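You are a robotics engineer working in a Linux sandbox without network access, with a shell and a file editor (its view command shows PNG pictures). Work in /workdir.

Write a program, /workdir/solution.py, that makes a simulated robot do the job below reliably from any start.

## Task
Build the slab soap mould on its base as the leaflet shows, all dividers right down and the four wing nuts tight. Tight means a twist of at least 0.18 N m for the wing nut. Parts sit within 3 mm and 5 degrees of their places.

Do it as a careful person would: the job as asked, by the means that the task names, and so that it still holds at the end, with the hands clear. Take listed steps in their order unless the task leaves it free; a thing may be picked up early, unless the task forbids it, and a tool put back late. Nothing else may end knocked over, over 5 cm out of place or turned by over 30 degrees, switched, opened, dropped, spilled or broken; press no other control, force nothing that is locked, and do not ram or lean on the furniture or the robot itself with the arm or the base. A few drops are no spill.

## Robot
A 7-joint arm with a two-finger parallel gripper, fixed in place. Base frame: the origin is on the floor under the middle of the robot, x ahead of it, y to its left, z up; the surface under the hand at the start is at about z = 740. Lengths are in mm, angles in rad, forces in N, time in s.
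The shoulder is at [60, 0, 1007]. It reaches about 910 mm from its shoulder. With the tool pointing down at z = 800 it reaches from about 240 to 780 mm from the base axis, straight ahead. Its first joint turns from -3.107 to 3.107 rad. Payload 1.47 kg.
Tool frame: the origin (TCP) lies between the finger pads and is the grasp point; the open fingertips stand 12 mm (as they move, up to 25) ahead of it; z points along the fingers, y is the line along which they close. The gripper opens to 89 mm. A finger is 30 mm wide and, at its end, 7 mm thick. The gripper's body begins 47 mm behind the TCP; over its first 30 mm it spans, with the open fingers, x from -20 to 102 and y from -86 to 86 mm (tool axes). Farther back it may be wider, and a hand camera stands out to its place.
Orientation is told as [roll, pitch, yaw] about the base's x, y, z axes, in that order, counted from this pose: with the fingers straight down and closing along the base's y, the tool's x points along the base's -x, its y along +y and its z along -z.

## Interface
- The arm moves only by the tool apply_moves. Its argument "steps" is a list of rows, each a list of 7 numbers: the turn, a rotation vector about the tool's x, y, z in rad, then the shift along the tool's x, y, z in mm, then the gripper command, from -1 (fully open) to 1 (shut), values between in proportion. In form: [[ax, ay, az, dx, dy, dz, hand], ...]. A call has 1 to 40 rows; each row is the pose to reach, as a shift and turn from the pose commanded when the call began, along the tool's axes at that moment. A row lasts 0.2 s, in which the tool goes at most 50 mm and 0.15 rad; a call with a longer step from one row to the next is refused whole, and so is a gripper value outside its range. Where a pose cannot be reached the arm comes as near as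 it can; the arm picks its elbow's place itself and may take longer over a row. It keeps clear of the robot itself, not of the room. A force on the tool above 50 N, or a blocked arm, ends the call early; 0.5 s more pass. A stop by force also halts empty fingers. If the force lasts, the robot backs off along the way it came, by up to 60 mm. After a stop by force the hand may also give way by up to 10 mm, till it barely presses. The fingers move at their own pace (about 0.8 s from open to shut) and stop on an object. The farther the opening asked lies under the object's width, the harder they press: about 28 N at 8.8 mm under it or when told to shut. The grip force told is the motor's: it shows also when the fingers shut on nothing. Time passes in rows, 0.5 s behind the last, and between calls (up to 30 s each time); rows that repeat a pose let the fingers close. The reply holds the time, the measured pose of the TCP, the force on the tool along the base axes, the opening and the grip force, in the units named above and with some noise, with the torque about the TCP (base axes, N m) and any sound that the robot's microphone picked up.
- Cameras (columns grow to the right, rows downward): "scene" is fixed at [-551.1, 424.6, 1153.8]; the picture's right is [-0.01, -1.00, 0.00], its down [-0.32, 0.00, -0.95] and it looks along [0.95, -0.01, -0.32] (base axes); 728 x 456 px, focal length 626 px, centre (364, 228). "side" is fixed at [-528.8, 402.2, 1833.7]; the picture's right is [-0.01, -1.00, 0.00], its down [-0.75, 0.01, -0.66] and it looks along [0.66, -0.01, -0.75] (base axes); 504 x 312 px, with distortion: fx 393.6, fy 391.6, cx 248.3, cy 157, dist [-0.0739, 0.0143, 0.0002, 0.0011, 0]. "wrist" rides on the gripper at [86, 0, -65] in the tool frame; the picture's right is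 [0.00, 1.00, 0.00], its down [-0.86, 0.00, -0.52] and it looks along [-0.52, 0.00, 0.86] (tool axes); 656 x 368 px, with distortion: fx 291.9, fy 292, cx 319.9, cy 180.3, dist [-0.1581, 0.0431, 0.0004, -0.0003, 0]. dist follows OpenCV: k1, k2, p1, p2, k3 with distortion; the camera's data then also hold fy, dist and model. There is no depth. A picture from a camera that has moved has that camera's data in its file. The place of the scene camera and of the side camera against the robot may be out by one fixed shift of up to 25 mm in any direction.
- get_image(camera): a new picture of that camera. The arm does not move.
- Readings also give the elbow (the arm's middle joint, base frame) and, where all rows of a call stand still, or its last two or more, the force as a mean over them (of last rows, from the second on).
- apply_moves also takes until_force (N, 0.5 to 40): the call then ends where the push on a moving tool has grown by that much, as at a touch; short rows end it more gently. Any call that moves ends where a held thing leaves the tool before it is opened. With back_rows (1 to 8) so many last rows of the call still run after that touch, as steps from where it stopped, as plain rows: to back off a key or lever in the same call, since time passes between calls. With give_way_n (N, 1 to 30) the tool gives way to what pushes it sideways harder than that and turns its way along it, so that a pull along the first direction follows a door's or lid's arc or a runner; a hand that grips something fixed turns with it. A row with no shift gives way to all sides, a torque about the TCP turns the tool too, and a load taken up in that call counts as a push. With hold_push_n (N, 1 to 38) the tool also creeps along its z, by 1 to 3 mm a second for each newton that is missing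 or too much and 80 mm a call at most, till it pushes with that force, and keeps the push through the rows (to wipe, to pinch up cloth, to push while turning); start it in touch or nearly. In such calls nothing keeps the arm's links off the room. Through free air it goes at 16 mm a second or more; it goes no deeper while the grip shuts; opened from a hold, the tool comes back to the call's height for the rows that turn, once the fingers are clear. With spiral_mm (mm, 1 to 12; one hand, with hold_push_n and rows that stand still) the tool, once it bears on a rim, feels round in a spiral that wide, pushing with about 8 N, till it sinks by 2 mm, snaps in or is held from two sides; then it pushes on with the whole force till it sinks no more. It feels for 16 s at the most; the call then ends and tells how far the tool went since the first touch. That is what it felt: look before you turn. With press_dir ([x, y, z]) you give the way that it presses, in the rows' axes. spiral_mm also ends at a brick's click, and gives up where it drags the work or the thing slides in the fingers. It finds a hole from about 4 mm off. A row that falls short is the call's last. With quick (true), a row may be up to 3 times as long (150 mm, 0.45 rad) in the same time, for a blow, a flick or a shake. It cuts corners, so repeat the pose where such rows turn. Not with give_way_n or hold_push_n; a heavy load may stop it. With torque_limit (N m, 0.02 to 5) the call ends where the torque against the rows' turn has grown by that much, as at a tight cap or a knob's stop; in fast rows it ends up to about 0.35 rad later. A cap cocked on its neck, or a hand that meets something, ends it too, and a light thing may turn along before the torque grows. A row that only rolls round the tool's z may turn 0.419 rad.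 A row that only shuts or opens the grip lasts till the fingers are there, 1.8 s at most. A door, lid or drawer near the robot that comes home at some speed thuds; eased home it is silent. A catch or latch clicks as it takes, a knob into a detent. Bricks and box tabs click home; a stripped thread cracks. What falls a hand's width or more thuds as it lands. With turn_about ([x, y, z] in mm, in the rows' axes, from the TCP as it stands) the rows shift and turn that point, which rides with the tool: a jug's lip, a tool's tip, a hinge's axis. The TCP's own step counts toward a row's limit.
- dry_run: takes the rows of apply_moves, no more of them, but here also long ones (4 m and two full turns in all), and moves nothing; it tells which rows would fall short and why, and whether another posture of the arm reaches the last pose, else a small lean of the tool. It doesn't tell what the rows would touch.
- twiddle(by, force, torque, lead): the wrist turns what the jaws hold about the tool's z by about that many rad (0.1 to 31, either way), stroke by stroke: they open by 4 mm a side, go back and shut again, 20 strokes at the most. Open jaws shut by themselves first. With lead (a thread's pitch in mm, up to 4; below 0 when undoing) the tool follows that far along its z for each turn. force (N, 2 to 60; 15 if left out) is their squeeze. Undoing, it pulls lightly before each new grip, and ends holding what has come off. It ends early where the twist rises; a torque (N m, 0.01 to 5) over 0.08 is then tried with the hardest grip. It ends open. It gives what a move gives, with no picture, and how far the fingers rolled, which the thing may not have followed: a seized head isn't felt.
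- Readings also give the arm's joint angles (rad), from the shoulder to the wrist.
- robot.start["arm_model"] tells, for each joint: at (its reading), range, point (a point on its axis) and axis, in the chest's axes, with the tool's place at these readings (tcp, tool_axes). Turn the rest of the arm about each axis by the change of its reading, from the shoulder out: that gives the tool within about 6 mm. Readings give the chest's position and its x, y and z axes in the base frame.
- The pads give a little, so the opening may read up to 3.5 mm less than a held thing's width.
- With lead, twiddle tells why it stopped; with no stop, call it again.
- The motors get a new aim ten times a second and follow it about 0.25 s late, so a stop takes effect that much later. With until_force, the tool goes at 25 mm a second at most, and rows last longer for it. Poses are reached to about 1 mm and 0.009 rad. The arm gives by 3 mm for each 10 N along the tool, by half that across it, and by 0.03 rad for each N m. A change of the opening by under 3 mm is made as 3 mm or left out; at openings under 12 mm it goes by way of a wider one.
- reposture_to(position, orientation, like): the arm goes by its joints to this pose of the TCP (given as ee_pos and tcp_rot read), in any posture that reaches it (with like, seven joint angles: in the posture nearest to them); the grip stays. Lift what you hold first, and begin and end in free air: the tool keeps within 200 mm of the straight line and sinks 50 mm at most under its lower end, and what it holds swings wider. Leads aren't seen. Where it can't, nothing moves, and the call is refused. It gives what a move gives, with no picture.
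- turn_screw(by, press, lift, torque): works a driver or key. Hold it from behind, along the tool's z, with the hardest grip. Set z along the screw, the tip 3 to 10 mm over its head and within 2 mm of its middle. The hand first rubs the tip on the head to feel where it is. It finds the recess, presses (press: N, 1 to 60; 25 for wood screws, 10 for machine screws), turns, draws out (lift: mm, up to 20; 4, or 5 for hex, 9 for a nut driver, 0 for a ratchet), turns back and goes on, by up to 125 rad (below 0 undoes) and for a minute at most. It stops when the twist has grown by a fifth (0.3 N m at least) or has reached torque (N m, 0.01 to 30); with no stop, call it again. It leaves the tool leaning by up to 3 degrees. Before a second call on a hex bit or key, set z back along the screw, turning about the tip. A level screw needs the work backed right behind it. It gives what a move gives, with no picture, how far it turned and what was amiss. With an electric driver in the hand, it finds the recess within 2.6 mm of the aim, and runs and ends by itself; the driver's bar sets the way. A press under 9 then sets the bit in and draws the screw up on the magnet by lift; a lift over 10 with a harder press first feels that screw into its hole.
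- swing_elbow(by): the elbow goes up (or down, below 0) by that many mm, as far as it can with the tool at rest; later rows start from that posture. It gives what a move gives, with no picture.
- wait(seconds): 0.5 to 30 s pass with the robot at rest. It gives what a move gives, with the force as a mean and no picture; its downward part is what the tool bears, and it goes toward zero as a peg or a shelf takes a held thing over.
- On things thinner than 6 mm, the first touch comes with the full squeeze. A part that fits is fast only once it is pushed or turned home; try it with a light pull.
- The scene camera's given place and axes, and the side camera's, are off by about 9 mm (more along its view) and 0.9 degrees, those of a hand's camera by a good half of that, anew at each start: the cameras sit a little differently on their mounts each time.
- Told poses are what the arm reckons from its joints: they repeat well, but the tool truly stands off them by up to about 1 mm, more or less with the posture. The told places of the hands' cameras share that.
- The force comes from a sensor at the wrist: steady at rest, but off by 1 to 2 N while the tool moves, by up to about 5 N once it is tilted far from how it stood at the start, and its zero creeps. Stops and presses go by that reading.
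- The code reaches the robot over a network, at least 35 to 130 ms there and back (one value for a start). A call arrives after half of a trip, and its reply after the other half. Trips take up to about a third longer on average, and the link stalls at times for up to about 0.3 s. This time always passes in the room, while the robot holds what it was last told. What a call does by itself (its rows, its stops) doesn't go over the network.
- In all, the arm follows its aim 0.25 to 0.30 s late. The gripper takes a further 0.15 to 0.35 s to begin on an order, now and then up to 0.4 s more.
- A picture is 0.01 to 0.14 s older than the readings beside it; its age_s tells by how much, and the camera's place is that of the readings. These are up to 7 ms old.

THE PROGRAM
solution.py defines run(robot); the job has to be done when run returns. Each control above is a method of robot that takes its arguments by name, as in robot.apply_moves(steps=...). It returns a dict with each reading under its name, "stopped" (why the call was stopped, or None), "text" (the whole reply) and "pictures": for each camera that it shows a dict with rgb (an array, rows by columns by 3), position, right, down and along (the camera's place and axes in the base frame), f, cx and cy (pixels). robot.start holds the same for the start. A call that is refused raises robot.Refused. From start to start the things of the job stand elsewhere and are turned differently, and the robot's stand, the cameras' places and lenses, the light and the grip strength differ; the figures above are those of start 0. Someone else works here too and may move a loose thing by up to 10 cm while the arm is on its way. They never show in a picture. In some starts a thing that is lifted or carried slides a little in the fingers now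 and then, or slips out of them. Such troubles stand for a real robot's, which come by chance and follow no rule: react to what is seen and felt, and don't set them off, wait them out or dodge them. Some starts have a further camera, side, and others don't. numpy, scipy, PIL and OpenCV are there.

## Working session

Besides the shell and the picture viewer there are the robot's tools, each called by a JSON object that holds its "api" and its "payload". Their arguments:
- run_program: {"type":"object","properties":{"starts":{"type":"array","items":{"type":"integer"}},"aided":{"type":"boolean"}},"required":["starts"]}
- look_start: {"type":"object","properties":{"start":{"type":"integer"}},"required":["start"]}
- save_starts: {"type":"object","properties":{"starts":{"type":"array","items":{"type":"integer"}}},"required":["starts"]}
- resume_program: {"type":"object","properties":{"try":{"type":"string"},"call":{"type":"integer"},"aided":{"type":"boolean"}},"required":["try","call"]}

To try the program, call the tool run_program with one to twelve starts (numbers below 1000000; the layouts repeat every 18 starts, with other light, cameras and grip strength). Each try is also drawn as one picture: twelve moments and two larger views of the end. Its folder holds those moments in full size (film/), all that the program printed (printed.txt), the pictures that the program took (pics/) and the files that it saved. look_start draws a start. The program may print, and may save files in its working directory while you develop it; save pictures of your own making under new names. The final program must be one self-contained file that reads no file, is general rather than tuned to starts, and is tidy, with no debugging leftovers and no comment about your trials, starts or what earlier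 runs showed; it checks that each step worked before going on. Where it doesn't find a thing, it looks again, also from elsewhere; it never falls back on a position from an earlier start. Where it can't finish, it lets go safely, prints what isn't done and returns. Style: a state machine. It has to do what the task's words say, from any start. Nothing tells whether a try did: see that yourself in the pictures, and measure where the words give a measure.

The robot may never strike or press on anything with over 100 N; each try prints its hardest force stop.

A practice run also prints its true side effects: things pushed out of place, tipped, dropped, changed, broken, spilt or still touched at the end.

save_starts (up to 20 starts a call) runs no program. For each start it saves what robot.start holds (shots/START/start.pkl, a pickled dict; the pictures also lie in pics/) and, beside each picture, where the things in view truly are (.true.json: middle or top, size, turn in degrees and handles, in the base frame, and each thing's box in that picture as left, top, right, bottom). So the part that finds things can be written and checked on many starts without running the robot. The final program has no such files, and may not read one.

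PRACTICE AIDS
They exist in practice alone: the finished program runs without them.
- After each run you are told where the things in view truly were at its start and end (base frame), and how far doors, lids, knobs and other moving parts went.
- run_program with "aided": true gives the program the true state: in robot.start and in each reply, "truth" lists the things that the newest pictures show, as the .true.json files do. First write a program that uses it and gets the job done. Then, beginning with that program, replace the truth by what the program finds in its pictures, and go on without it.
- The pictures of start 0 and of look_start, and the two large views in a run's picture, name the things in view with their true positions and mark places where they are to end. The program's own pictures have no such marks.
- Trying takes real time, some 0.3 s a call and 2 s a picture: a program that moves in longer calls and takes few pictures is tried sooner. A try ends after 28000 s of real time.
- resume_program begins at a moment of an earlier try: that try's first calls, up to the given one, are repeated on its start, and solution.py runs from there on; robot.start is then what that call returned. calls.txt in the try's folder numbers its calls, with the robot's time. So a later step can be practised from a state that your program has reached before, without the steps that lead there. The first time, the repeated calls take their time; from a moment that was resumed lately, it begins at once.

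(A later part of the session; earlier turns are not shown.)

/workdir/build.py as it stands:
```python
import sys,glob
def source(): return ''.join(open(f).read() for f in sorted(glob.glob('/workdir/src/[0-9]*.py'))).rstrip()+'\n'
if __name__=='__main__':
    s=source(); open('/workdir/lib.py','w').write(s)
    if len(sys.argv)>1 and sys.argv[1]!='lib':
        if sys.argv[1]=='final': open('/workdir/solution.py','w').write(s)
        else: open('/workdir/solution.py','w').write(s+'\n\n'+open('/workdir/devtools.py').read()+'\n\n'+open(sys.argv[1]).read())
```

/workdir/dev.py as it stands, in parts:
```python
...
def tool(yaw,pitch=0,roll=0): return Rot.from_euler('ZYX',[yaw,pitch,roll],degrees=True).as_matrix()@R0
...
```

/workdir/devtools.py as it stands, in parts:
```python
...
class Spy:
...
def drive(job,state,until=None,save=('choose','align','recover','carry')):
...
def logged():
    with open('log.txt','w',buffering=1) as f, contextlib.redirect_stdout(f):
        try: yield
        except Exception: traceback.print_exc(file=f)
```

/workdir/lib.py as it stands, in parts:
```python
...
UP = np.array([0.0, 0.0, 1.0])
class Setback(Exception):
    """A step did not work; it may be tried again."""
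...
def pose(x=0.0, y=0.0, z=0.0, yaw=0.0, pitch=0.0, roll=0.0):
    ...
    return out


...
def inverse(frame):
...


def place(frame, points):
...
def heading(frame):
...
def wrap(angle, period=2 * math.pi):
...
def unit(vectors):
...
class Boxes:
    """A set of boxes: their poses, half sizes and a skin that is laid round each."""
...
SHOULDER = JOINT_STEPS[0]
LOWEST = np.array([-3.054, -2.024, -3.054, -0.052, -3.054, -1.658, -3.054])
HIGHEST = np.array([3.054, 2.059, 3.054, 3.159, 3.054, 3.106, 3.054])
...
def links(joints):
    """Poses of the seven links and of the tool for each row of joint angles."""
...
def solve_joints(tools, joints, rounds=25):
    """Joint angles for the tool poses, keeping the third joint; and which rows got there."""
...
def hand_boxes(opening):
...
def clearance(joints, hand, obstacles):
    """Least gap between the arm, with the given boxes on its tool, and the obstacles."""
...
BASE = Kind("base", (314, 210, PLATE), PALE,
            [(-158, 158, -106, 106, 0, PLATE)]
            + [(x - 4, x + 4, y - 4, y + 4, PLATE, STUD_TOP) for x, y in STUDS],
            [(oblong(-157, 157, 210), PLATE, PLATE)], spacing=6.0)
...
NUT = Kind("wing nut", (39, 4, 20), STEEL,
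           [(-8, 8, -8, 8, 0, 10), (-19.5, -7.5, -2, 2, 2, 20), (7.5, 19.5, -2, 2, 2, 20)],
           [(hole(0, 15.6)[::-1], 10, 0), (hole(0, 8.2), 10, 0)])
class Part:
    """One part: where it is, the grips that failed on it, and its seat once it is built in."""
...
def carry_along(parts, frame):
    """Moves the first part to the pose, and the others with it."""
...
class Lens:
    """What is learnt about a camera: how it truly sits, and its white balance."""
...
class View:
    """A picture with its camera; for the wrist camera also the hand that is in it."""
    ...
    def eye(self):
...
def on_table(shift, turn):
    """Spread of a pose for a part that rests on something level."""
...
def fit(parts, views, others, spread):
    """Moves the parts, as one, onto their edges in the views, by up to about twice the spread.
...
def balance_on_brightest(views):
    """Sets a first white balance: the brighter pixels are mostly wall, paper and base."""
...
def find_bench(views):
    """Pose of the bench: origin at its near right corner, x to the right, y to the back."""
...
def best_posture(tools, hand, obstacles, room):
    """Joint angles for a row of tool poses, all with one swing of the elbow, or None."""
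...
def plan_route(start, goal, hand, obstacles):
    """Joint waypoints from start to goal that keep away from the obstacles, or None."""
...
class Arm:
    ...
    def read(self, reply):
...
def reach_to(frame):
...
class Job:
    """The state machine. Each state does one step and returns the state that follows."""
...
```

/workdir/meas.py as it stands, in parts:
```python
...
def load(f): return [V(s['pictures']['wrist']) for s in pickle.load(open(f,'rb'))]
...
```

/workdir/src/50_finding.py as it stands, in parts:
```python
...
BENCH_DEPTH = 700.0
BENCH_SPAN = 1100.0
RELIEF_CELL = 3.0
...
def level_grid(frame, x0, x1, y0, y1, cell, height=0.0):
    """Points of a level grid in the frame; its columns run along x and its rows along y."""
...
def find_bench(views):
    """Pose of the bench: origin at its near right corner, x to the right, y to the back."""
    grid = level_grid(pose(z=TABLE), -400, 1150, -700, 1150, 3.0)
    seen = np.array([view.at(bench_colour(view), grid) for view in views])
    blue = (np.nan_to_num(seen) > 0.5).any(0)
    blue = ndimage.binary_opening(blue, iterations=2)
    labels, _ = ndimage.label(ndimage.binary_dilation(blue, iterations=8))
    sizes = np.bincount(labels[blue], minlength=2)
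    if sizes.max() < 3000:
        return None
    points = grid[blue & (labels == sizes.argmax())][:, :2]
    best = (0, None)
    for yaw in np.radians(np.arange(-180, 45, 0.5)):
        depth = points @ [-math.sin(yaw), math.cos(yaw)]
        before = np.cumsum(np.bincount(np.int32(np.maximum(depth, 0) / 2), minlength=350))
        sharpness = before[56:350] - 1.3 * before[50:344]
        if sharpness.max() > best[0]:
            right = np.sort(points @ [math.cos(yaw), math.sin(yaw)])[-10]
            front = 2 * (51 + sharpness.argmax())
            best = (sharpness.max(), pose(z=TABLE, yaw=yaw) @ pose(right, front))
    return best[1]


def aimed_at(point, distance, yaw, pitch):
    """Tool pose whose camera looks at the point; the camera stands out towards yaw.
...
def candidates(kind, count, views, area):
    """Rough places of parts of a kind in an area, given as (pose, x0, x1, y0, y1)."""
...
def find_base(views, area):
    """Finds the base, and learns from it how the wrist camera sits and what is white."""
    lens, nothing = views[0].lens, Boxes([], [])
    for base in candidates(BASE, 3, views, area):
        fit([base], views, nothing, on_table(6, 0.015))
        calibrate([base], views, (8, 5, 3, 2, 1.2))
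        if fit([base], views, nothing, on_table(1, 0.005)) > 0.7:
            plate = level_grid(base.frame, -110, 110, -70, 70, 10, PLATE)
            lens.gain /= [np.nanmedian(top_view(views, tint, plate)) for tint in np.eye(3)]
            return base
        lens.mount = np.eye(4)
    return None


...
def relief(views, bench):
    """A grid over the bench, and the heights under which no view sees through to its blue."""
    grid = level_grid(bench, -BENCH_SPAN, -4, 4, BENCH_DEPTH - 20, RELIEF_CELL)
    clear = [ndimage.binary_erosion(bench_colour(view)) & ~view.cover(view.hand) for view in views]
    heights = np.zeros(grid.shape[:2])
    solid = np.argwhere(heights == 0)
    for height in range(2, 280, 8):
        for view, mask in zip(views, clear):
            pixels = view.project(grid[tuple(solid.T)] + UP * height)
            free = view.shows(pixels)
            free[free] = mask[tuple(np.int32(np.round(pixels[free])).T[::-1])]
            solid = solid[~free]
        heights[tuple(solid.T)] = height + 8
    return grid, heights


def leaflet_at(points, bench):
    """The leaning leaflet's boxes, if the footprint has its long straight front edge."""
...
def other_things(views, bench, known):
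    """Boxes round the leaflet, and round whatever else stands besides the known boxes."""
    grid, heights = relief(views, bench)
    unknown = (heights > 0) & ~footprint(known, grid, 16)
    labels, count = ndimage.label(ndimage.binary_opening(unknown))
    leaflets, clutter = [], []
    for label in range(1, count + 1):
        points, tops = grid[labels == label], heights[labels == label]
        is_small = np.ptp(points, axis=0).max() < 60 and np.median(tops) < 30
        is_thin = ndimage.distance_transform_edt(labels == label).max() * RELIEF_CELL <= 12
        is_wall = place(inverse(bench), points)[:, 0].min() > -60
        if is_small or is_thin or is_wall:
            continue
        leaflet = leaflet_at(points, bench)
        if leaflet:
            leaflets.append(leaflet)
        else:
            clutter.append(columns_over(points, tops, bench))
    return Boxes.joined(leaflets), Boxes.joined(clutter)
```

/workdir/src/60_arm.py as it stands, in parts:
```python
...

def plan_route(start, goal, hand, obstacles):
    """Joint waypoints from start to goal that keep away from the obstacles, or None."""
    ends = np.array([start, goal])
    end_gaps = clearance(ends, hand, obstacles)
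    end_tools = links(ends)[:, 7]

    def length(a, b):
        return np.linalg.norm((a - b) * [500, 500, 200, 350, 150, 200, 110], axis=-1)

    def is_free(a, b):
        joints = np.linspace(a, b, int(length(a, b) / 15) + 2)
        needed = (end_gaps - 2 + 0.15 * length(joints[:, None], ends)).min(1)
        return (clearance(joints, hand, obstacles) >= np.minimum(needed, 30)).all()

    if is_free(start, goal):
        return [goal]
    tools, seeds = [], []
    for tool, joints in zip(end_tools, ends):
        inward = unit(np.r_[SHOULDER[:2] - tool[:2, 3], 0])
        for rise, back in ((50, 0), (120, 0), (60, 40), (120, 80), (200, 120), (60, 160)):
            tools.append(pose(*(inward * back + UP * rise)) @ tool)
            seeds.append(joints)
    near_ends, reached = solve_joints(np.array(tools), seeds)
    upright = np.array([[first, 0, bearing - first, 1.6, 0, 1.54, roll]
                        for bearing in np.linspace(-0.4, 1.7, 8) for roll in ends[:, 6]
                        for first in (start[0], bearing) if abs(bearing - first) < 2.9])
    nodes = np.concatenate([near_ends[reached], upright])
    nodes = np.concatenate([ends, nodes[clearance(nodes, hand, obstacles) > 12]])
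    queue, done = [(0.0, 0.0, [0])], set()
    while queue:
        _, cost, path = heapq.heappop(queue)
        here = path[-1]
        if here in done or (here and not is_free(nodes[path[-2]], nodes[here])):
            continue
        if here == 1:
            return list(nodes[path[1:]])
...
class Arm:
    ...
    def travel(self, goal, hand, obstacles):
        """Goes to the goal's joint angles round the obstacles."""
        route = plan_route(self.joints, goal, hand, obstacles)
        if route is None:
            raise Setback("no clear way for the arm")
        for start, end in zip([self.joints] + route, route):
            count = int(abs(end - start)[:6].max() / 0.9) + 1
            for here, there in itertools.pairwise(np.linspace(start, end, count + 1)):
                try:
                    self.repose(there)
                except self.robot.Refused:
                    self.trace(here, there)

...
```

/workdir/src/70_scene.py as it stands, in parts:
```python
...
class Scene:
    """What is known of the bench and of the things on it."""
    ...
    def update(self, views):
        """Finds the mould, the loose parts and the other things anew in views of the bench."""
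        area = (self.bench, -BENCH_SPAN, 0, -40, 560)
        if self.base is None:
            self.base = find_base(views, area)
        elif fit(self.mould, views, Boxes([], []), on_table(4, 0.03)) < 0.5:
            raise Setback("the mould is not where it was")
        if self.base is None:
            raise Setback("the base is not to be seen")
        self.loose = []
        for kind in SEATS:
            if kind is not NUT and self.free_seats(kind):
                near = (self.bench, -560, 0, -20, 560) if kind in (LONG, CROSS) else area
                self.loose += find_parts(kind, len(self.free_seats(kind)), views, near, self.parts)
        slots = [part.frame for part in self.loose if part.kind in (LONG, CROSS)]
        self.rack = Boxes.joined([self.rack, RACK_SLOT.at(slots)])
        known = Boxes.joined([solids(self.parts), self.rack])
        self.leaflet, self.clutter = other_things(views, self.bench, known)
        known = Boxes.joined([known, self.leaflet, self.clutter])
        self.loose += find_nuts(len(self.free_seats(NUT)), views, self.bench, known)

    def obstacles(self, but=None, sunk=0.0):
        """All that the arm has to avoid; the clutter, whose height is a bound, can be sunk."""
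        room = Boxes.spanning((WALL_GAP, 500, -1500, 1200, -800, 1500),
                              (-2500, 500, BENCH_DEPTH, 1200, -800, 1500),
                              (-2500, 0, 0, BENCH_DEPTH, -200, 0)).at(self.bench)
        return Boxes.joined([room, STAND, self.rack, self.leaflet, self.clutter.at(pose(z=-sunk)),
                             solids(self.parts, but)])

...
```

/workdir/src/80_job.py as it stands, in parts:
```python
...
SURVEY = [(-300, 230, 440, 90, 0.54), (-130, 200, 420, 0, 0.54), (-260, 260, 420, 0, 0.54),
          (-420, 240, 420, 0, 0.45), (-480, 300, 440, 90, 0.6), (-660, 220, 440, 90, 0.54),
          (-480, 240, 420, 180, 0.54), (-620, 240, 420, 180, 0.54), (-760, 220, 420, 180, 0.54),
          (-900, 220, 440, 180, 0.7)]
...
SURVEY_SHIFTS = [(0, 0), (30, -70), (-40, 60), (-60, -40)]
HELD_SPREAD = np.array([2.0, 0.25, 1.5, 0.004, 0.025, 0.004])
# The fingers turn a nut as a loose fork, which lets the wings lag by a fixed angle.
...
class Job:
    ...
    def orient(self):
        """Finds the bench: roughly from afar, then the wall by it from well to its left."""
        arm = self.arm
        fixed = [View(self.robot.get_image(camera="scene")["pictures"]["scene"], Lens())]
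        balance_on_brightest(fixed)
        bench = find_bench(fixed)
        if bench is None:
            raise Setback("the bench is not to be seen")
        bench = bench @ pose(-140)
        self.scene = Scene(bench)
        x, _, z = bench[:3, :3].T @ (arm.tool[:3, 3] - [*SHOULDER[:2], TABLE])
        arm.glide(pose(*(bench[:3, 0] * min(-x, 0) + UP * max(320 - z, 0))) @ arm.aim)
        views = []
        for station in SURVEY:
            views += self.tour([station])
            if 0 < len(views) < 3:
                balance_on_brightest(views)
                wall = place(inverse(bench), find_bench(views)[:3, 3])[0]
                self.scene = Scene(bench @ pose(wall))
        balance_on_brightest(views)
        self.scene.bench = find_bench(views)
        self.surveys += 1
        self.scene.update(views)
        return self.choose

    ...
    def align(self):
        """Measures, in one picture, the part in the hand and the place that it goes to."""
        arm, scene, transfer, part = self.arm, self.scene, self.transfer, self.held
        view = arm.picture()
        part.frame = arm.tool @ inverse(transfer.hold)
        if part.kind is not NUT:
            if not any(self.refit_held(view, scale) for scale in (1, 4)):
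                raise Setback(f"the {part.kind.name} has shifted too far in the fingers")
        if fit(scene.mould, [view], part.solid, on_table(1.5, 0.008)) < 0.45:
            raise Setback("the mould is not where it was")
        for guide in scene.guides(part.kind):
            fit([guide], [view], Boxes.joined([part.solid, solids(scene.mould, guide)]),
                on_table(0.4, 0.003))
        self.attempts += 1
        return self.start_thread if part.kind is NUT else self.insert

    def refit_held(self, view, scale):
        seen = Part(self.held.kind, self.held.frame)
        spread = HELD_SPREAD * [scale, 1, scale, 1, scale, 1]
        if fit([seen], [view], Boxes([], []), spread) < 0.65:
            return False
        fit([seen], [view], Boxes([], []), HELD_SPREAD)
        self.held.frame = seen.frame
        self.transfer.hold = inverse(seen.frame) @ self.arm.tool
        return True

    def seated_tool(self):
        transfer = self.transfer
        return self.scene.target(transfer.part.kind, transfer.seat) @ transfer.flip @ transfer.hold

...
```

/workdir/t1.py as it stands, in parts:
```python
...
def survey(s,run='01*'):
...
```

View /workdir/v/m.jpg

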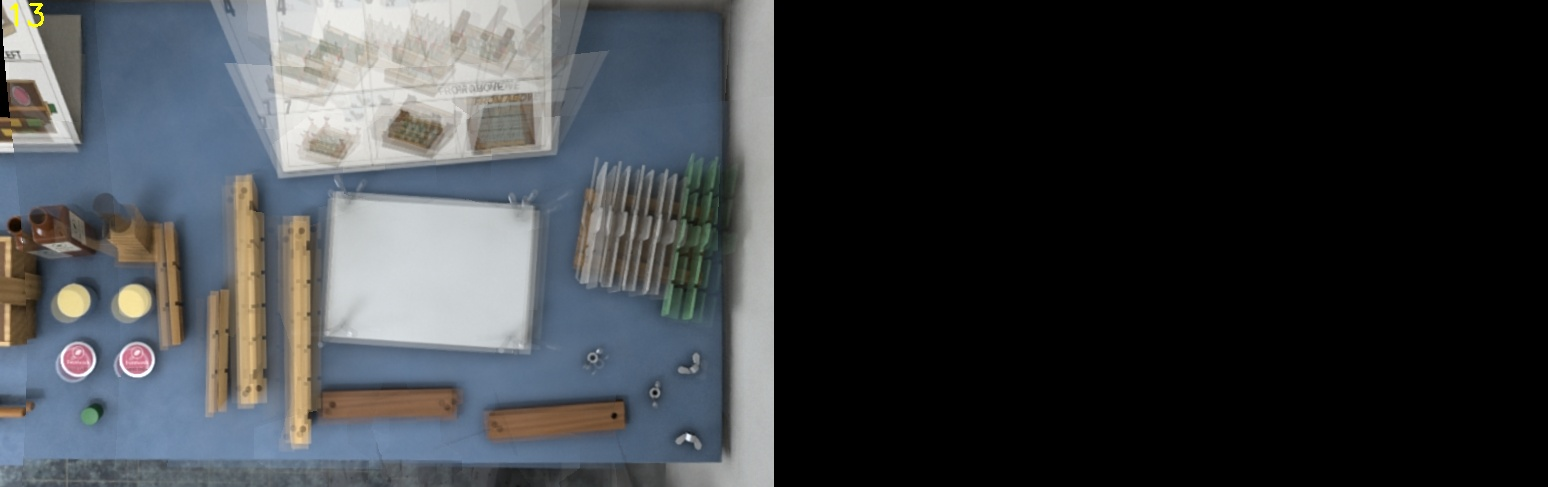

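```bash
cd /workdir; ls shots; cat > q13.py <<'E'
from t1 import *
import os
np.set_printoptions(precision=2,suppress=True,linewidth=200)
for s in range(18):
    st=pickle.load(open(f'shots/{s}/start.pkl','rb')); V,_=survey(s); balance_on_brightest(V); b=find_bench(V)
    v=[View(st['pictures']['scene'],Lens())]; balance_on_brightest(v); b0=find_bench(v)
    q=np.array(st['joint angles']); L=links(q)[0]; ib=inverse(b)
    print(s,'yaw',round(np.degrees(heading(b))),'sh',place(ib,SHOULDER)[:2].round(),'tcp',place(ib,L[7,:3,3]).round(),'elb',place(ib,L[3,:3,3]).round(),'r',round(reach_to(L[7])),'q',q,'err',place(ib,b0[:3,3])[:2].round(),round(np.degrees(heading(ib@b0)),1),'side' in st['pictures'])
E
python3 q13.py
```

```text
0
1
10
11
12
13
14
15
16
17
2
3
4
5
6
7
8
9
0 yaw -44 sh [-358. -236.] tcp [-162.  118.  259.] elb [-199. -307.  508.] r 405 q [ 1.67 -0.69 -1.1   2.15 -0.62  1.38 -2.33] err [68. -6.] -0.5 True
1 yaw -45 sh [-399. -244.] tcp [-81.   5. 278.] elb [-499.  -51.  471.] r 403 q [-1.66 -0.89  1.09  2.09  0.76  1.57  2.37] err [-66. -16.] 0.0 True
2 yaw -45 sh [-445. -244.] tcp [-667.   97.  332.] elb [-435. -263.  564.] r 406 q [ 1.34 -0.25  0.02  2.    0.01  1.39 -1.78] err [92. 18.] 1.0 True
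3 yaw -45 sh [-395. -246.] tcp [-622.   40.  278.] elb [-358. -294.  558.] r 365 q [ 1.45 -0.38  0.01  2.27  0.01  1.25 -1.69] err [ 11. -32.] -0.5 TrueTraceback (most recent call last):
  File "/workdir/q13.py", line 5, in <module>
    st=pickle.load(open(f'shots/{s}/start.pkl','rb')); V,_=survey(s); balance_on_brightest(V); b=find_bench(V)
                                                                      ~~~~~~~~~~~~~~~~~~~~^^^
  File "/workdir/lib.py", line 580, in balance_on_brightest
    light = np.concatenate([view.light[::3, ::3].reshape(-1, 3) for view in views])
ValueError: need at least one array to concatenate
```

```bash
cd /workdir; sed -i 's/V,_=survey(s); balance_on_brightest(V); b=find_bench(V)/V,b=survey(s) if s!=4 else survey(s,"010")\n    if V: balance_on_brightest(V); b=find_bench(V)/' q13.py; python3 q13.py | tail -14
```

```text
4 yaw -44 sh [-336. -318.] tcp [-54. -28. 294.] elb [-456.  -96.  426.] r 404 q [ 1.47  1.09 -2.1   2.03  0.9   1.77  2.38] err [-0. -3.] -0.5 True
5 yaw -90 sh [-394. -168.] tcp [-279.  221.  314.] elb [-564.  -90.  498.] r 405 q [-1.76 -0.75  1.05  2.01  0.64  1.57  2.29] err [-30. -38.] 0.0 True
6 yaw -45 sh [-395. -338.] tcp [-357.  148.  257.] elb [-389. -274.  558.] r 487 q [ 0.63  0.04  0.08  1.91 -0.    1.2  -2.43] err [-17. -20.] 0.0 True
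7 yaw -45 sh [-293. -298.] tcp [-575.   71.  272.] elb [-316. -267.  562.] r 464 q [ 1.44 -0.05  0.    1.97  0.    1.22 -1.7 ] err [-23. -18.] 0.0 True
8 yaw -45 sh [-291. -344.] tcp [-577.    4.  319.] elb [-306. -326.  564.] r 450 q [ 1.45 -0.1   0.02  1.89  0.    1.35 -1.67] err [ 15. -40.] 0.0 True
9 yaw -45 sh [-392. -236.] tcp [-92. -60. 266.] elb [-504. -167.  534.] r 348 q [-1.08 -0.58  0.67  2.33  0.36  1.3   2.55] err [133.  26.] 1.0 True
10 yaw -89 sh [-313. -228.] tcp [-359.  166.  272.] elb [-132. -195.  501.] r 396 q [ 1.52 -0.74 -1.06  2.15 -0.63  1.44 -2.46] err [-17.  -7.] -1.0 True
11 yaw -45 sh [-342. -298.] tcp [-104.  -66.  324.] elb [-285. -448.  517.] r 332 q [ 0.94 -0.7  -0.67  2.21 -0.41  1.52 -2.72] err [-26. -13.] -0.5 True
12 yaw -45 sh [-392. -338.] tcp [-329.   70.  326.] elb [-384. -353.  564.] r 412 q [ 0.8  -0.23 -0.15  2.   -0.04  1.37 -2.48] err [-25.   2.] 0.0 True
13 yaw -45 sh [-297. -342.] tcp [-133.  -45.  323.] elb [-202. -463.  522.] r 339 q [ 1.23 -0.67 -0.68  2.2  -0.41  1.5  -2.45] err [-30.  10.] 0.0 True
14 yaw -45 sh [-339. -300.] tcp [-220.  167.  260.] elb [-325. -243.  559.] r 481 q [ 0.44  0.02  0.09  1.92 -0.    1.2  -2.61] err [-57. -22.] 0.0 True
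15 yaw -45 sh [-395. -238.] tcp [-491.  150.  283.] elb [-388. -262.  564.] r 400 q [ 1.04 -0.26 -0.01  2.15 -0.    1.25 -2.11] err [69. 26.] 0.5 True
16 yaw -45 sh [-299. -344.] tcp [-602.   30.  346.] elb [-334. -301.  560.] r 481 q [ 1.46  0.01  0.    1.69  0.    1.45 -1.68] err [-78.  -2.] 0.0 True
17 yaw -46 sh [-347. -285.] tcp [-536.   56.  292.] elb [-329. -316.  562.] r 390 q [ 1.29 -0.3  -0.01  2.16 -0.    1.28 -1.86] err [-65. -15.] 0.5 True
```

```bash
cd /workdir; python3 - <<'E'
import re
def sub(f,a,b,n=1):
    s=open(f).read(); assert s.count(a)>=1,(f,a); open(f,'w').write(s.replace(a,b,n))
sub('src/50_finding.py','''    grid = level_grid(bench, -BENCH_SPAN, -4, 4, BENCH_DEPTH - 20, RELIEF_CELL)''','''    grid = level_grid(bench, -BENCH_SPAN, -10, 12, BENCH_DEPTH - 20, RELIEF_CELL)''')
sub('src/50_finding.py','''ndimage.label(ndimage.binary_opening(unknown))''','''ndimage.label(ndimage.binary_opening(unknown, iterations=2))''')
sub('src/50_finding.py','''        leaflet = leaflet_at(points, bench)
''','''        leaflet = np.median(tops) > 50 and leaflet_at(points, bench)
''')
sub('src/70_scene.py','''        area = (self.bench, -BENCH_SPAN, 0, -40, 560)
        if self.base is None:
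            self.base = find_base(views, area)
        elif fit(self.mould, views, Boxes([], []), on_table(4, 0.03)) < 0.5:
            raise Setback("the mould is not where it was")
        if self.base is None:
            raise Setback("the base is not to be seen")
        self.loose = []
''','''        area = (self.bench, -BENCH_SPAN, 0, -40, 560)
        if self.base is None:
            self.base = find_base(views, area)
            self.bench = find_bench(views)
        else:
            self.find_mould(views, area)
        self.loose = []
''')
sub('src/70_scene.py','''    def obstacles(self''','''    def find_mould(self, views, area):
        """Looks for the mould where it was, and then all over the area."""
        home = self.base.frame
        for guess in [self.base, *candidates(BASE, 3, views, area)]:
            turn = wrap(heading(guess.frame) - heading(home), math.pi)
            carry_along(self.mould, pose(*guess.frame[:2, 3], home[2, 3], heading(home) + turn))
            if fit(self.mould, views, Boxes([], []), on_table(5, 0.02)) > 0.5:
                return
        carry_along(self.mould, home)
        raise Setback("the mould is not to be seen")

    def obstacles(self''')
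sub('src/50_finding.py','''        lens.mount = np.eye(4)
    return None
''','''        lens.mount = np.eye(4)
    raise Setback("the base is not to be seen")
''')
sub('src/50_finding.py','''    if sizes.max() < 3000:
        return None
''','''    if sizes.max() < 3000:
        raise Setback("the bench is not to be seen")
''')
s=open('src/80_job.py').read()
a=s.index('        bench = find_bench(fixed)'); b=s.index('        views = []\n        for station')
s=s[:a]+'''        bench = find_bench(fixed) @ pose(-WALL_DOUBT)
        shoulder, hand = place(inverse(bench), [SHOULDER, arm.tool[:3, 3]])[:, 0]
        bench = bench @ pose(max(0, shoulder + 250, hand + 50))
        self.scene = Scene(bench)
'''+s[b:]
s=s.replace('HELD_SPREAD =','# How much nearer the wall may be than the fixed camera shows it.\nWALL_DOUBT = 140.0\nHELD_SPREAD =',1)
a=s.index('        if part.kind is not NUT:\n            if not any(self.refit_held'); b=s.index('        if fit(scene.mould, [view], part.solid')
s=s[:a]+'''        if part.kind is not NUT:
            self.refit_held(view)
'''+s[b:]
a=s.index('    def refit_held'); b=s.index('    def seated_tool')
s=s[:a]+'''    def refit_held(self, view):
        """Learns how the part sits in the fingers, in which it may have slid."""
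        part, rated = self.held, []
        for scale in (1, 4):
            seen = Part(part.kind, part.frame)
            fit([seen], [view], Boxes([], []), HELD_SPREAD * [scale, 1, scale, 1, scale, 1])
            share = fit([seen], [view], Boxes([], []), HELD_SPREAD)
            rated.append((share - 0.02 * scale, seen.frame))
        share, frame = max(rated, key=lambda pair: pair[0])
        if share < 0.45:
            raise Setback(f"the {part.kind.name} has shifted too far in the fingers")
        part.frame, self.transfer.hold = frame, inverse(frame) @ self.arm.tool

'''+s[b:]
open('src/80_job.py','w').write(s)
E
python3 build.py lib; cat > q14.py <<'E'
from t1 import *
np.set_printoptions(precision=2,suppress=True,linewidth=200)
for s in range(18):
    st=pickle.load(open(f'shots/{s}/start.pkl','rb')); V,b=survey(s) if s!=4 else survey(s,"010")
    if V: balance_on_brightest(V); b=find_bench(V)
    q=np.array(st['joint angles']); tool=links(q)[0,7]; out=[]; h=hand_boxes(88.8)
    for e in (-100,-30,40,135):
        bench=b@pose(e-WALL_DOUBT,-30)
        shoulder, hand = place(inverse(bench), [SHOULDER, tool[:3, 3]])[:, 0]
        bench = bench @ pose(max(0, shoulder + 250, hand + 50)); ob=Scene(bench).obstacles()
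        x,y,d,be,p=SURVEY[0]; g=best_posture(aimed_at(place(bench,[x,y,0]),d,heading(bench)+np.radians(be),p),h,ob,12)
        t=time.time(); r=None if g is None else plan_route(q,g[0],h,ob)
        c=r and min(clearance(np.linspace(a,z,20),h,Scene(b).obstacles()).min() for a,z in zip([q]+r,r))
        out.append(f"{place(inverse(b),bench[:3,3])[0]:.0f}:{'nogoal' if g is None else r and len(r)}/{c and round(c)}/{time.time()-t:.1f}")
    print(s,round(clearance(q,h,Scene(b).obstacles())[0]),out)
E
python3 q14.py
```

```text
0 62 ['-108:1/55/0.0', '-108:1/55/0.0', '-100:1/56/0.0', '-5:1/60/0.0']
1 24 ['-31:None/None/0.1', '-31:None/None/0.1', '-31:None/None/0.1', '-5:None/None/0.1']
2 80 ['-195:1/74/0.0', '-170:1/72/0.0', '-100:1/65/0.0', '-5:1/53/0.0']
3 80 ['-145:1/74/0.0', '-145:1/74/0.0', '-100:1/69/0.0', '-5:1/55/0.0']
4 -2 ['-4:None/None/0.1', '-4:None/None/0.1', '-4:None/None/0.1', '-4:None/None/0.1']
5 30 ['-144:2/30/0.1', '-144:2/30/0.1', '-100:2/30/0.1', '-5:2/30/0.1']
6 35 ['-145:2/35/0.0', '-145:2/35/0.0', '-100:2/35/0.0', '-5:2/35/0.0']
7 74 ['-43:1/61/0.0', '-43:1/61/0.0', '-43:1/61/0.0', '-5:1/57/0.0']
8 78 ['-41:1/78/0.0', '-41:1/78/0.0', '-41:1/78/0.0', '-5:1/78/0.0']
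9 23 ['-42:4/22/0.4', '-42:4/22/0.4', '-42:4/22/0.4', '-5:None/None/0.1']
10 58 ['-63:2/45/0.1', '-63:2/45/0.1', '-63:2/45/0.1', '-5:2/58/0.1']
11 47 ['-54:1/47/0.0', '-54:1/47/0.0', '-54:1/47/0.0', '-5:1/47/0.0']
12 80 ['-142:1/80/0.0', '-142:1/80/0.0', '-100:1/80/0.0', '-5:1/80/0.0']
13 76 ['-47:1/76/0.0', '-47:1/76/0.0', '-47:1/76/0.0', '-5:1/76/0.0']
14 27 ['-89:2/27/0.0', '-89:2/27/0.0', '-89:2/27/0.0', '-5:2/27/0.0']
15 49 ['-145:2/49/0.0', '-145:2/49/0.0', '-100:2/49/0.0', '-5:2/49/0.0']
16 69 ['-49:1/69/0.0', '-49:1/69/0.0', '-49:1/69/0.0', '-5:1/69/0.0']
17 80 ['-97:1/75/0.0', '-97:1/75/0.0', '-97:1/75/0.0', '-5:1/67/0.0']
```

```bash
cd /workdir; python3 - <<'E'
def sub(f,a,b,n=1):
    s=open(f).read(); assert s.count(a)>=1,(f,a); open(f,'w').write(s.replace(a,b,n))
s=open('src/60_arm.py').read()
a=s.index('    tools, seeds = [], []'); b=s.index('    nodes = np.concatenate([ends, nodes[')
s=s[:a]+'''    nodes = waypoints(start, goal)
'''+s[b:]
s=s.replace('''    end_tools = links(ends)[:, 7]
''','')
s=s.replace('''def plan_route(''','''def waypoints(start, goal):
    """Postures by way of which the arm may get from start to goal."""
    tools, seeds = [], []
    for joints in (start, goal):
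        tool = links(joints)[0, 7]
        inward = unit(np.r_[SHOULDER[:2] - tool[:2, 3], 0])
        for rise, back in ((50, 0), (120, 0), (60, 40), (120, 80), (200, 120), (60, 160)):
            tools.append(pose(*(inward * back + UP * rise)) @ tool)
            seeds.append(joints)
    near_ends, reached = solve_joints(np.array(tools), seeds)
    swung = [start + [first, -share * start[1], third, 0, 0, 0, 0]
             for first, share, third in ((0.4, 0, 0), (0, 0, 0.7), (0.3, 0.5, 0.5))]
    upright = [[first, 0, bearing - first, 1.6, 0, 1.54, roll]
               for bearing in np.linspace(-0.4, 1.7, 8) for roll in (start[6], goal[6])
               for first in (start[0], bearing)]
    nodes = np.concatenate([near_ends[reached], swung, upright])
    return nodes[((nodes > LOWEST + 0.1) & (nodes < HIGHEST - 0.1)).all(1)]


def plan_route(''')
open('src/60_arm.py','w').write(s)
E
python3 build.py lib; python3 q14.py | grep -E "^(1|4|5|9|10|6|14) "
```

```text
1 24 ['-31:4/24/0.4', '-31:4/24/0.4', '-31:4/24/0.4', '-5:None/None/0.1']
4 -2 ['-4:3/-2/0.2', '-4:3/-2/0.1', '-4:3/-2/0.1', '-4:3/-2/0.1']
5 30 ['-144:2/30/0.1', '-144:2/30/0.1', '-100:2/30/0.0', '-5:2/30/0.1']
6 35 ['-145:2/35/0.0', '-145:2/35/0.0', '-100:2/35/0.0', '-5:2/35/0.0']
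9 23 ['-42:4/22/0.3', '-42:4/22/0.3', '-42:4/22/0.3', '-5:None/None/0.1']
10 58 ['-63:2/45/0.1', '-63:2/45/0.1', '-63:2/45/0.1', '-5:2/58/0.0']
14 27 ['-89:2/27/0.0', '-89:2/27/0.0', '-89:2/27/0.0', '-5:2/27/0.0']
```

```bash
cd /workdir; cat > q15.py <<'E'
from t1 import *
np.set_printoptions(precision=2,suppress=True,linewidth=200)
s=9
st=pickle.load(open(f'shots/{s}/start.pkl','rb')); V,b=survey(s)
balance_on_brightest(V); b=find_bench(V)
q=np.array(st['joint angles']); h=hand_boxes(88.8)
for e in (-42,-5):
    bench=b@pose(e,-30); ob=Scene(bench).obstacles()
    x,y,d,be,p=SURVEY[0]; g=best_posture(aimed_at(place(bench,[x,y,0]),d,heading(bench)+np.radians(be),p),h,ob,12)[0]
    print(q,g,clearance([q,g],h,ob)); r=plan_route(q,g,h,ob); print(r)
    if r: R=r
    for a,z in zip([q]+R,R[:-1]+[g]): print(clearance(np.linspace(a,z,20),h,ob).round())
E
python3 q15.py
```

```text
[-1.08 -0.58  0.67  2.33  0.36  1.3   2.55] [ 0.62 -0.67  0.    2.51  0.12  0.77 -0.22] [-7.24 73.73]
[array([-1.3 , -0.84,  0.67,  2.25,  0.48,  1.6 ,  2.35]), array([-1.08,  0.  ,  1.58,  1.6 ,  0.  ,  1.54,  2.55]), array([ 0.5 ,  0.  ,  0.  ,  1.6 ,  0.  ,  1.54, -0.22]), array([ 0.62, -0.67,  0.  ,  2.51,  0.12,  0.77, -0.22])]
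[-7. -6. -5. -3. -2.  0.  2.  3.  5.  7.  9. 11. 13. 15. 17. 19. 21. 23. 25. 27.]
[27. 22. 17. 14. 12. 12. 14. 17. 21. 28. 36. 45. 56. 69. 67. 58. 58. 66. 79. 80.]
[80. 80. 80. 80. 80. 80. 80. 80. 80. 80. 80. 80. 80. 80. 80. 80. 80. 80. 80. 80.]
[80. 80. 80. 80. 80. 80. 80. 80. 80. 80. 78. 75. 73. 73. 73. 73. 73. 74. 74. 74.]
[-1.08 -0.58  0.67  2.33  0.36  1.3   2.55] [ 0.51 -0.64  0.    2.49  0.2   0.78 -0.38] [22.52 73.73]
None
[23. 22. 22. 22. 22. 22. 23. 23. 23. 24. 25. 25. 26. 27. 29. 30. 32. 34. 35. 36.]
[36. 36. 37. 38. 39. 41. 42. 44. 46. 50. 54. 59. 64. 70. 67. 58. 58. 66. 79. 80.]
[80. 80. 80. 80. 80. 80. 80. 80. 80. 80. 80. 80. 80. 80. 80. 80. 80. 80. 80. 80.]
[80. 80. 80. 80. 80. 80. 80. 80. 80. 78. 76. 75. 75. 75. 74. 73. 73. 73. 73. 74.]
```

```bash
cd /workdir; python3 - <<'E'
def sub(f,a,b,n=1):
    s=open(f).read(); assert s.count(a)>=1,(f,a); open(f,'w').write(s.replace(a,b,n))
f='src/60_arm.py'
sub(f,'def plan_route(start, goal, hand, obstacles):','def plan_route(start, goal, hand, obstacles, room):')
sub(f,'np.minimum(needed, 30)','np.minimum(needed, room)')
sub(f,'''        route = plan_route(self.joints, goal, hand, obstacles)
''','''        route = (plan_route(self.joints, goal, hand, obstacles, 30)
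                 or plan_route(self.joints, goal, hand, obstacles, 12))
''')
sub('q14.py','plan_route(q,g[0],h,ob)','plan_route(q,g[0],h,ob,30) or plan_route(q,g[0],h,ob,12)')
E
python3 build.py lib; python3 q14.py | grep -E "^(1|4|5|9|10|6|14) "
cat > x_a.py <<'E'
def run(robot):
    with logged():
        robot=Spy(robot,False); robot.loud='all'; job=Job(robot)
        drive(job,job.orient,lambda j,s:j.setbacks>=3)
E
python3 build.py x_a.py
```

```text
1 24 ['-31:4/24/0.4', '-31:4/24/0.4', '-31:4/24/0.5', '-5:3/15/0.4']
4 -2 ['-4:3/-2/0.2', '-4:3/-2/0.2', '-4:3/-2/0.2', '-4:3/-2/0.2']
5 30 ['-144:2/30/0.1', '-144:2/30/0.1', '-100:2/30/0.1', '-5:2/30/0.1']
6 35 ['-145:2/35/0.0', '-145:2/35/0.0', '-100:2/35/0.0', '-5:2/35/0.0']
9 23 ['-42:4/22/0.4', '-42:4/22/0.4', '-42:4/22/0.4', '-5:2/13/0.3']
10 58 ['-63:2/45/0.1', '-63:2/45/0.1', '-63:2/45/0.1', '-5:2/58/0.0']
14 27 ['-89:2/27/0.0', '-89:2/27/0.0', '-89:2/27/0.0', '-5:2/27/0.0']
```

{"api": "run_program", "payload": {"starts": [1,4,9], "aided": true}}

```text
start 1: the program ran to its end; ended at 1316 s after 699 calls; force stops 0; side effects: none; picture: runs/025_start1/film.png
truly, at the start (base frame, mm): mould base middle [383.0, 386.0, 791.0], turned -45.0 degrees; side board middle [220.0, 528.0, 765.0], turned -137.0 degrees; end board middle [107.0, 577.0, 765.0], turned -130.0 degrees; clamp bar middle [222.0, 239.0, 747.0], turned 45.0 degrees; side board middle [139.0, 543.0, 765.0], turned -136.0 degrees; end board middle [92.0, 666.0, 765.0], turned -135.0 degrees; clamp bar middle [413.0, 150.0, 747.0], turned 44.0 degrees; long divider middle [614.0, 157.0, 779.0], turned 45.0 degrees; long divider middle [636.0, 134.0, 779.0], turned 45.0 degrees; cross divider middle [523.0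, 247.0, 779.0], turned 45.0 degrees; cross divider middle [546.0, 225.0, 779.0], turned 45.0 degrees; cross divider middle [569.0, 202.0, 779.0], turned 45.0 degrees; cross divider middle [591.0, 180.0, 779.0], turned 45.0 degrees; wing nut middle [445.0, 30.0, 748.0], turned -23.0 degrees; wing nut middle [473.0, -14.0, 750.0], turned 30.0 degrees; wing nut middle [532.0, 18.0, 750.0], turned 37.0 degrees
truly, at the end (base frame, mm): mould base middle [382.0, 385.0, 791.0], turned -45.0 degrees; side board middle [319.0, 321.0, 787.0], turned -45.0 degrees; end board middle [463.0, 304.0, 787.0], turned 45.0 degrees; clamp bar middle [287.0, 479.0, 819.0], turned 135.0 degrees; side board middle [446.0, 449.0, 787.0], turned 135.0 degrees; end board middle [302.0, 465.0, 787.0], turned -135.0 degrees; clamp bar middle [476.0, 289.0, 819.0], turned 135.0 degrees; long divider middle [364.0, 366.0, 795.0], turned -45.0 degrees; long divider middle [402.0, 405.0, 795.0], turned 135.0 degrees; cross divider middle [337.0, 432.0, 795.0], turned 45.0 degrees; cross divider middle [367.0, 401.0, 795.0], turned -135.0 degrees; cross divider middle [398.0, 370.0, 795.0], turned 45.0 degrees; cross divider middle [430.0, 339.0, 795.0], turned 45.0 degrees; wing nut middle [540.0, 354.0, 837.0], turned -83.0 degrees; wing nut middle [224.0, 416.0, 837.0], turned -53.0 degrees; wing nut middle [413.0, 226.0, 837.0], turned -88.0 degrees

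start 4: the program ran to its end; ended at 903 s after 512 calls; force stops 0; side effects: slab nut is still touched; picture: runs/025_start4/film.png
truly, at the start (base frame, mm): mould base middle [413.0, 459.0, 791.0], turned -45.0 degrees; side board middle [281.0, 594.0, 765.0], turned -135.0 degrees; end board middle [142.0, 628.0, 765.0], turned -136.0 degrees; clamp bar middle [284.0, 366.0, 747.0], turned 42.0 degrees; side board middle [231.0, 629.0, 765.0], turned -131.0 degrees; end board middle [175.0, 731.0, 765.0], turned -127.0 degrees; clamp bar middle [449.0, 202.0, 747.0], turned 45.0 degrees; long divider middle [723.0, 296.0, 779.0], turned 53.0 degrees; long divider middle [749.0, 276.0, 779.0], turned 53.0 degrees; cross divider middle [621.0, 373.0, 779.0], turned 53.0 degrees; cross divider middle [647.0, 354.0, 779.0], turned 53.0 degrees; cross divider middle [672.0, 334.0, 779.0], turned 53.0 degrees; cross divider middle [698.0, 315.0, 779.0], turned 53.0 degrees; wing nut middle [603.0, 171.0, 750.0], turned 60.0 degrees; wing nut middle [598.0, 38.0, 750.0], turned 48.0 degrees; wing nut middle [613.0, 100.0, 750.0], turned 47.0 degrees
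truly, at the end (base frame, mm): mould base middle [429.0, 476.0, 791.0], turned -46.0 degrees; side board middle [365.0, 413.0, 787.0], turned -46.0 degrees; end board middle [509.0, 394.0, 787.0], turned 44.0 degrees; clamp bar middle [335.0, 572.0, 819.0], turned 134.0 degrees; side board middle [493.0, 539.0, 787.0], turned 134.0 degrees; end board middle [349.0, 558.0, 787.0], turned -136.0 degrees; clamp bar middle [523.0, 380.0, 819.0], turned 134.0 degrees; long divider middle [448.0, 495.0, 795.0], turned 134.0 degrees; long divider middle [410.0, 457.0, 795.0], turned 134.0 degrees; cross divider middle [383.0, 523.0, 795.0], turned -135.0 degrees; cross divider middle [414.0, 491.0, 795.0], turned -136.0 degrees; cross divider middle [445.0, 460.0, 795.0], turned -136.0 degrees; cross divider middle [475.0, 429.0, 795.0], turned -136.0 degrees; wing nut middle [271.0, 510.0, 874.0], turned -15.0 degrees; wing nut middle [598.0, 38.0, 750.0], turned 48.0 degrees; wing nut middle [459.0, 317.0, 837.0], turned -83.0 degrees

start 9: the program ran to its end; ended at 1985 s after 895 calls; force stops 0; side effects: none; picture: runs/025_start9/film.png
truly, at the start (base frame, mm): mould base middle [395.0, 406.0, 791.0], turned -42.0 degrees; side board middle [242.0, 528.0, 765.0], turned -137.0 degrees; end board middle [155.0, 604.0, 765.0], turned -140.0 degrees; clamp bar middle [221.0, 313.0, 747.0], turned -135.0 degrees; side board middle [225.0, 598.0, 765.0], turned -133.0 degrees; end board middle [125.0, 685.0, 765.0], turned -135.0 degrees; clamp bar middle [360.0, 104.0, 747.0], turned 45.0 degrees; long divider middle [659.0, 175.0, 779.0], turned 23.0 degrees; long divider middle [671.0, 145.0, 779.0], turned 23.0 degrees; cross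 divider middle [608.0, 292.0, 779.0], turned 23.0 degrees; cross divider middle [620.0, 263.0, 779.0], turned 23.0 degrees; cross divider middle [633.0, 234.0, 779.0], turned 23.0 degrees; cross divider middle [646.0, 204.0, 779.0], turned 23.0 degrees; wing nut middle [469.0, 1.0, 750.0], turned 18.0 degrees; wing nut middle [511.0, -47.0, 750.0], turned 6.0 degrees; wing nut middle [424.0, 147.0, 748.0], turned -94.0 degrees
truly, at the end (base frame, mm): mould base middle [395.0, 403.0, 791.0], turned -41.0 degrees; side board middle [336.0, 335.0, 787.0], turned -41.0 degrees; end board middle [482.0, 329.0, 787.0], turned 49.0 degrees; clamp bar middle [497.0, 315.0, 819.0], turned -41.0 degrees; side board middle [454.0, 471.0, 787.0], turned 139.0 degrees; end board middle [308.0, 477.0, 787.0], turned -131.0 degrees; clamp bar middle [294.0, 490.0, 819.0], turned 139.0 degrees; long divider middle [378.0, 383.0, 795.0], turned -40.0 degrees; long divider middle [413.0, 424.0, 795.0], turned -40.0 degrees; cross divider middle [446.0, 361.0, 795.0], turned 49.0 degrees; cross divider middle [379.0, 418.0, 795.0], turned 49.0 degrees; cross divider middle [412.0, 389.0, 795.0], turned 49.0 degrees; cross divider middle [345.0, 446.0, 795.0], turned 49.0 degrees; wing nut middle [235.0, 422.0, 837.0], turned -51.0 degrees; wing nut middle [352.0, 558.0, 837.0], turned -58.0 degrees; wing nut middle [555.0, 384.0, 837.0], turned -81.0 degrees
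```

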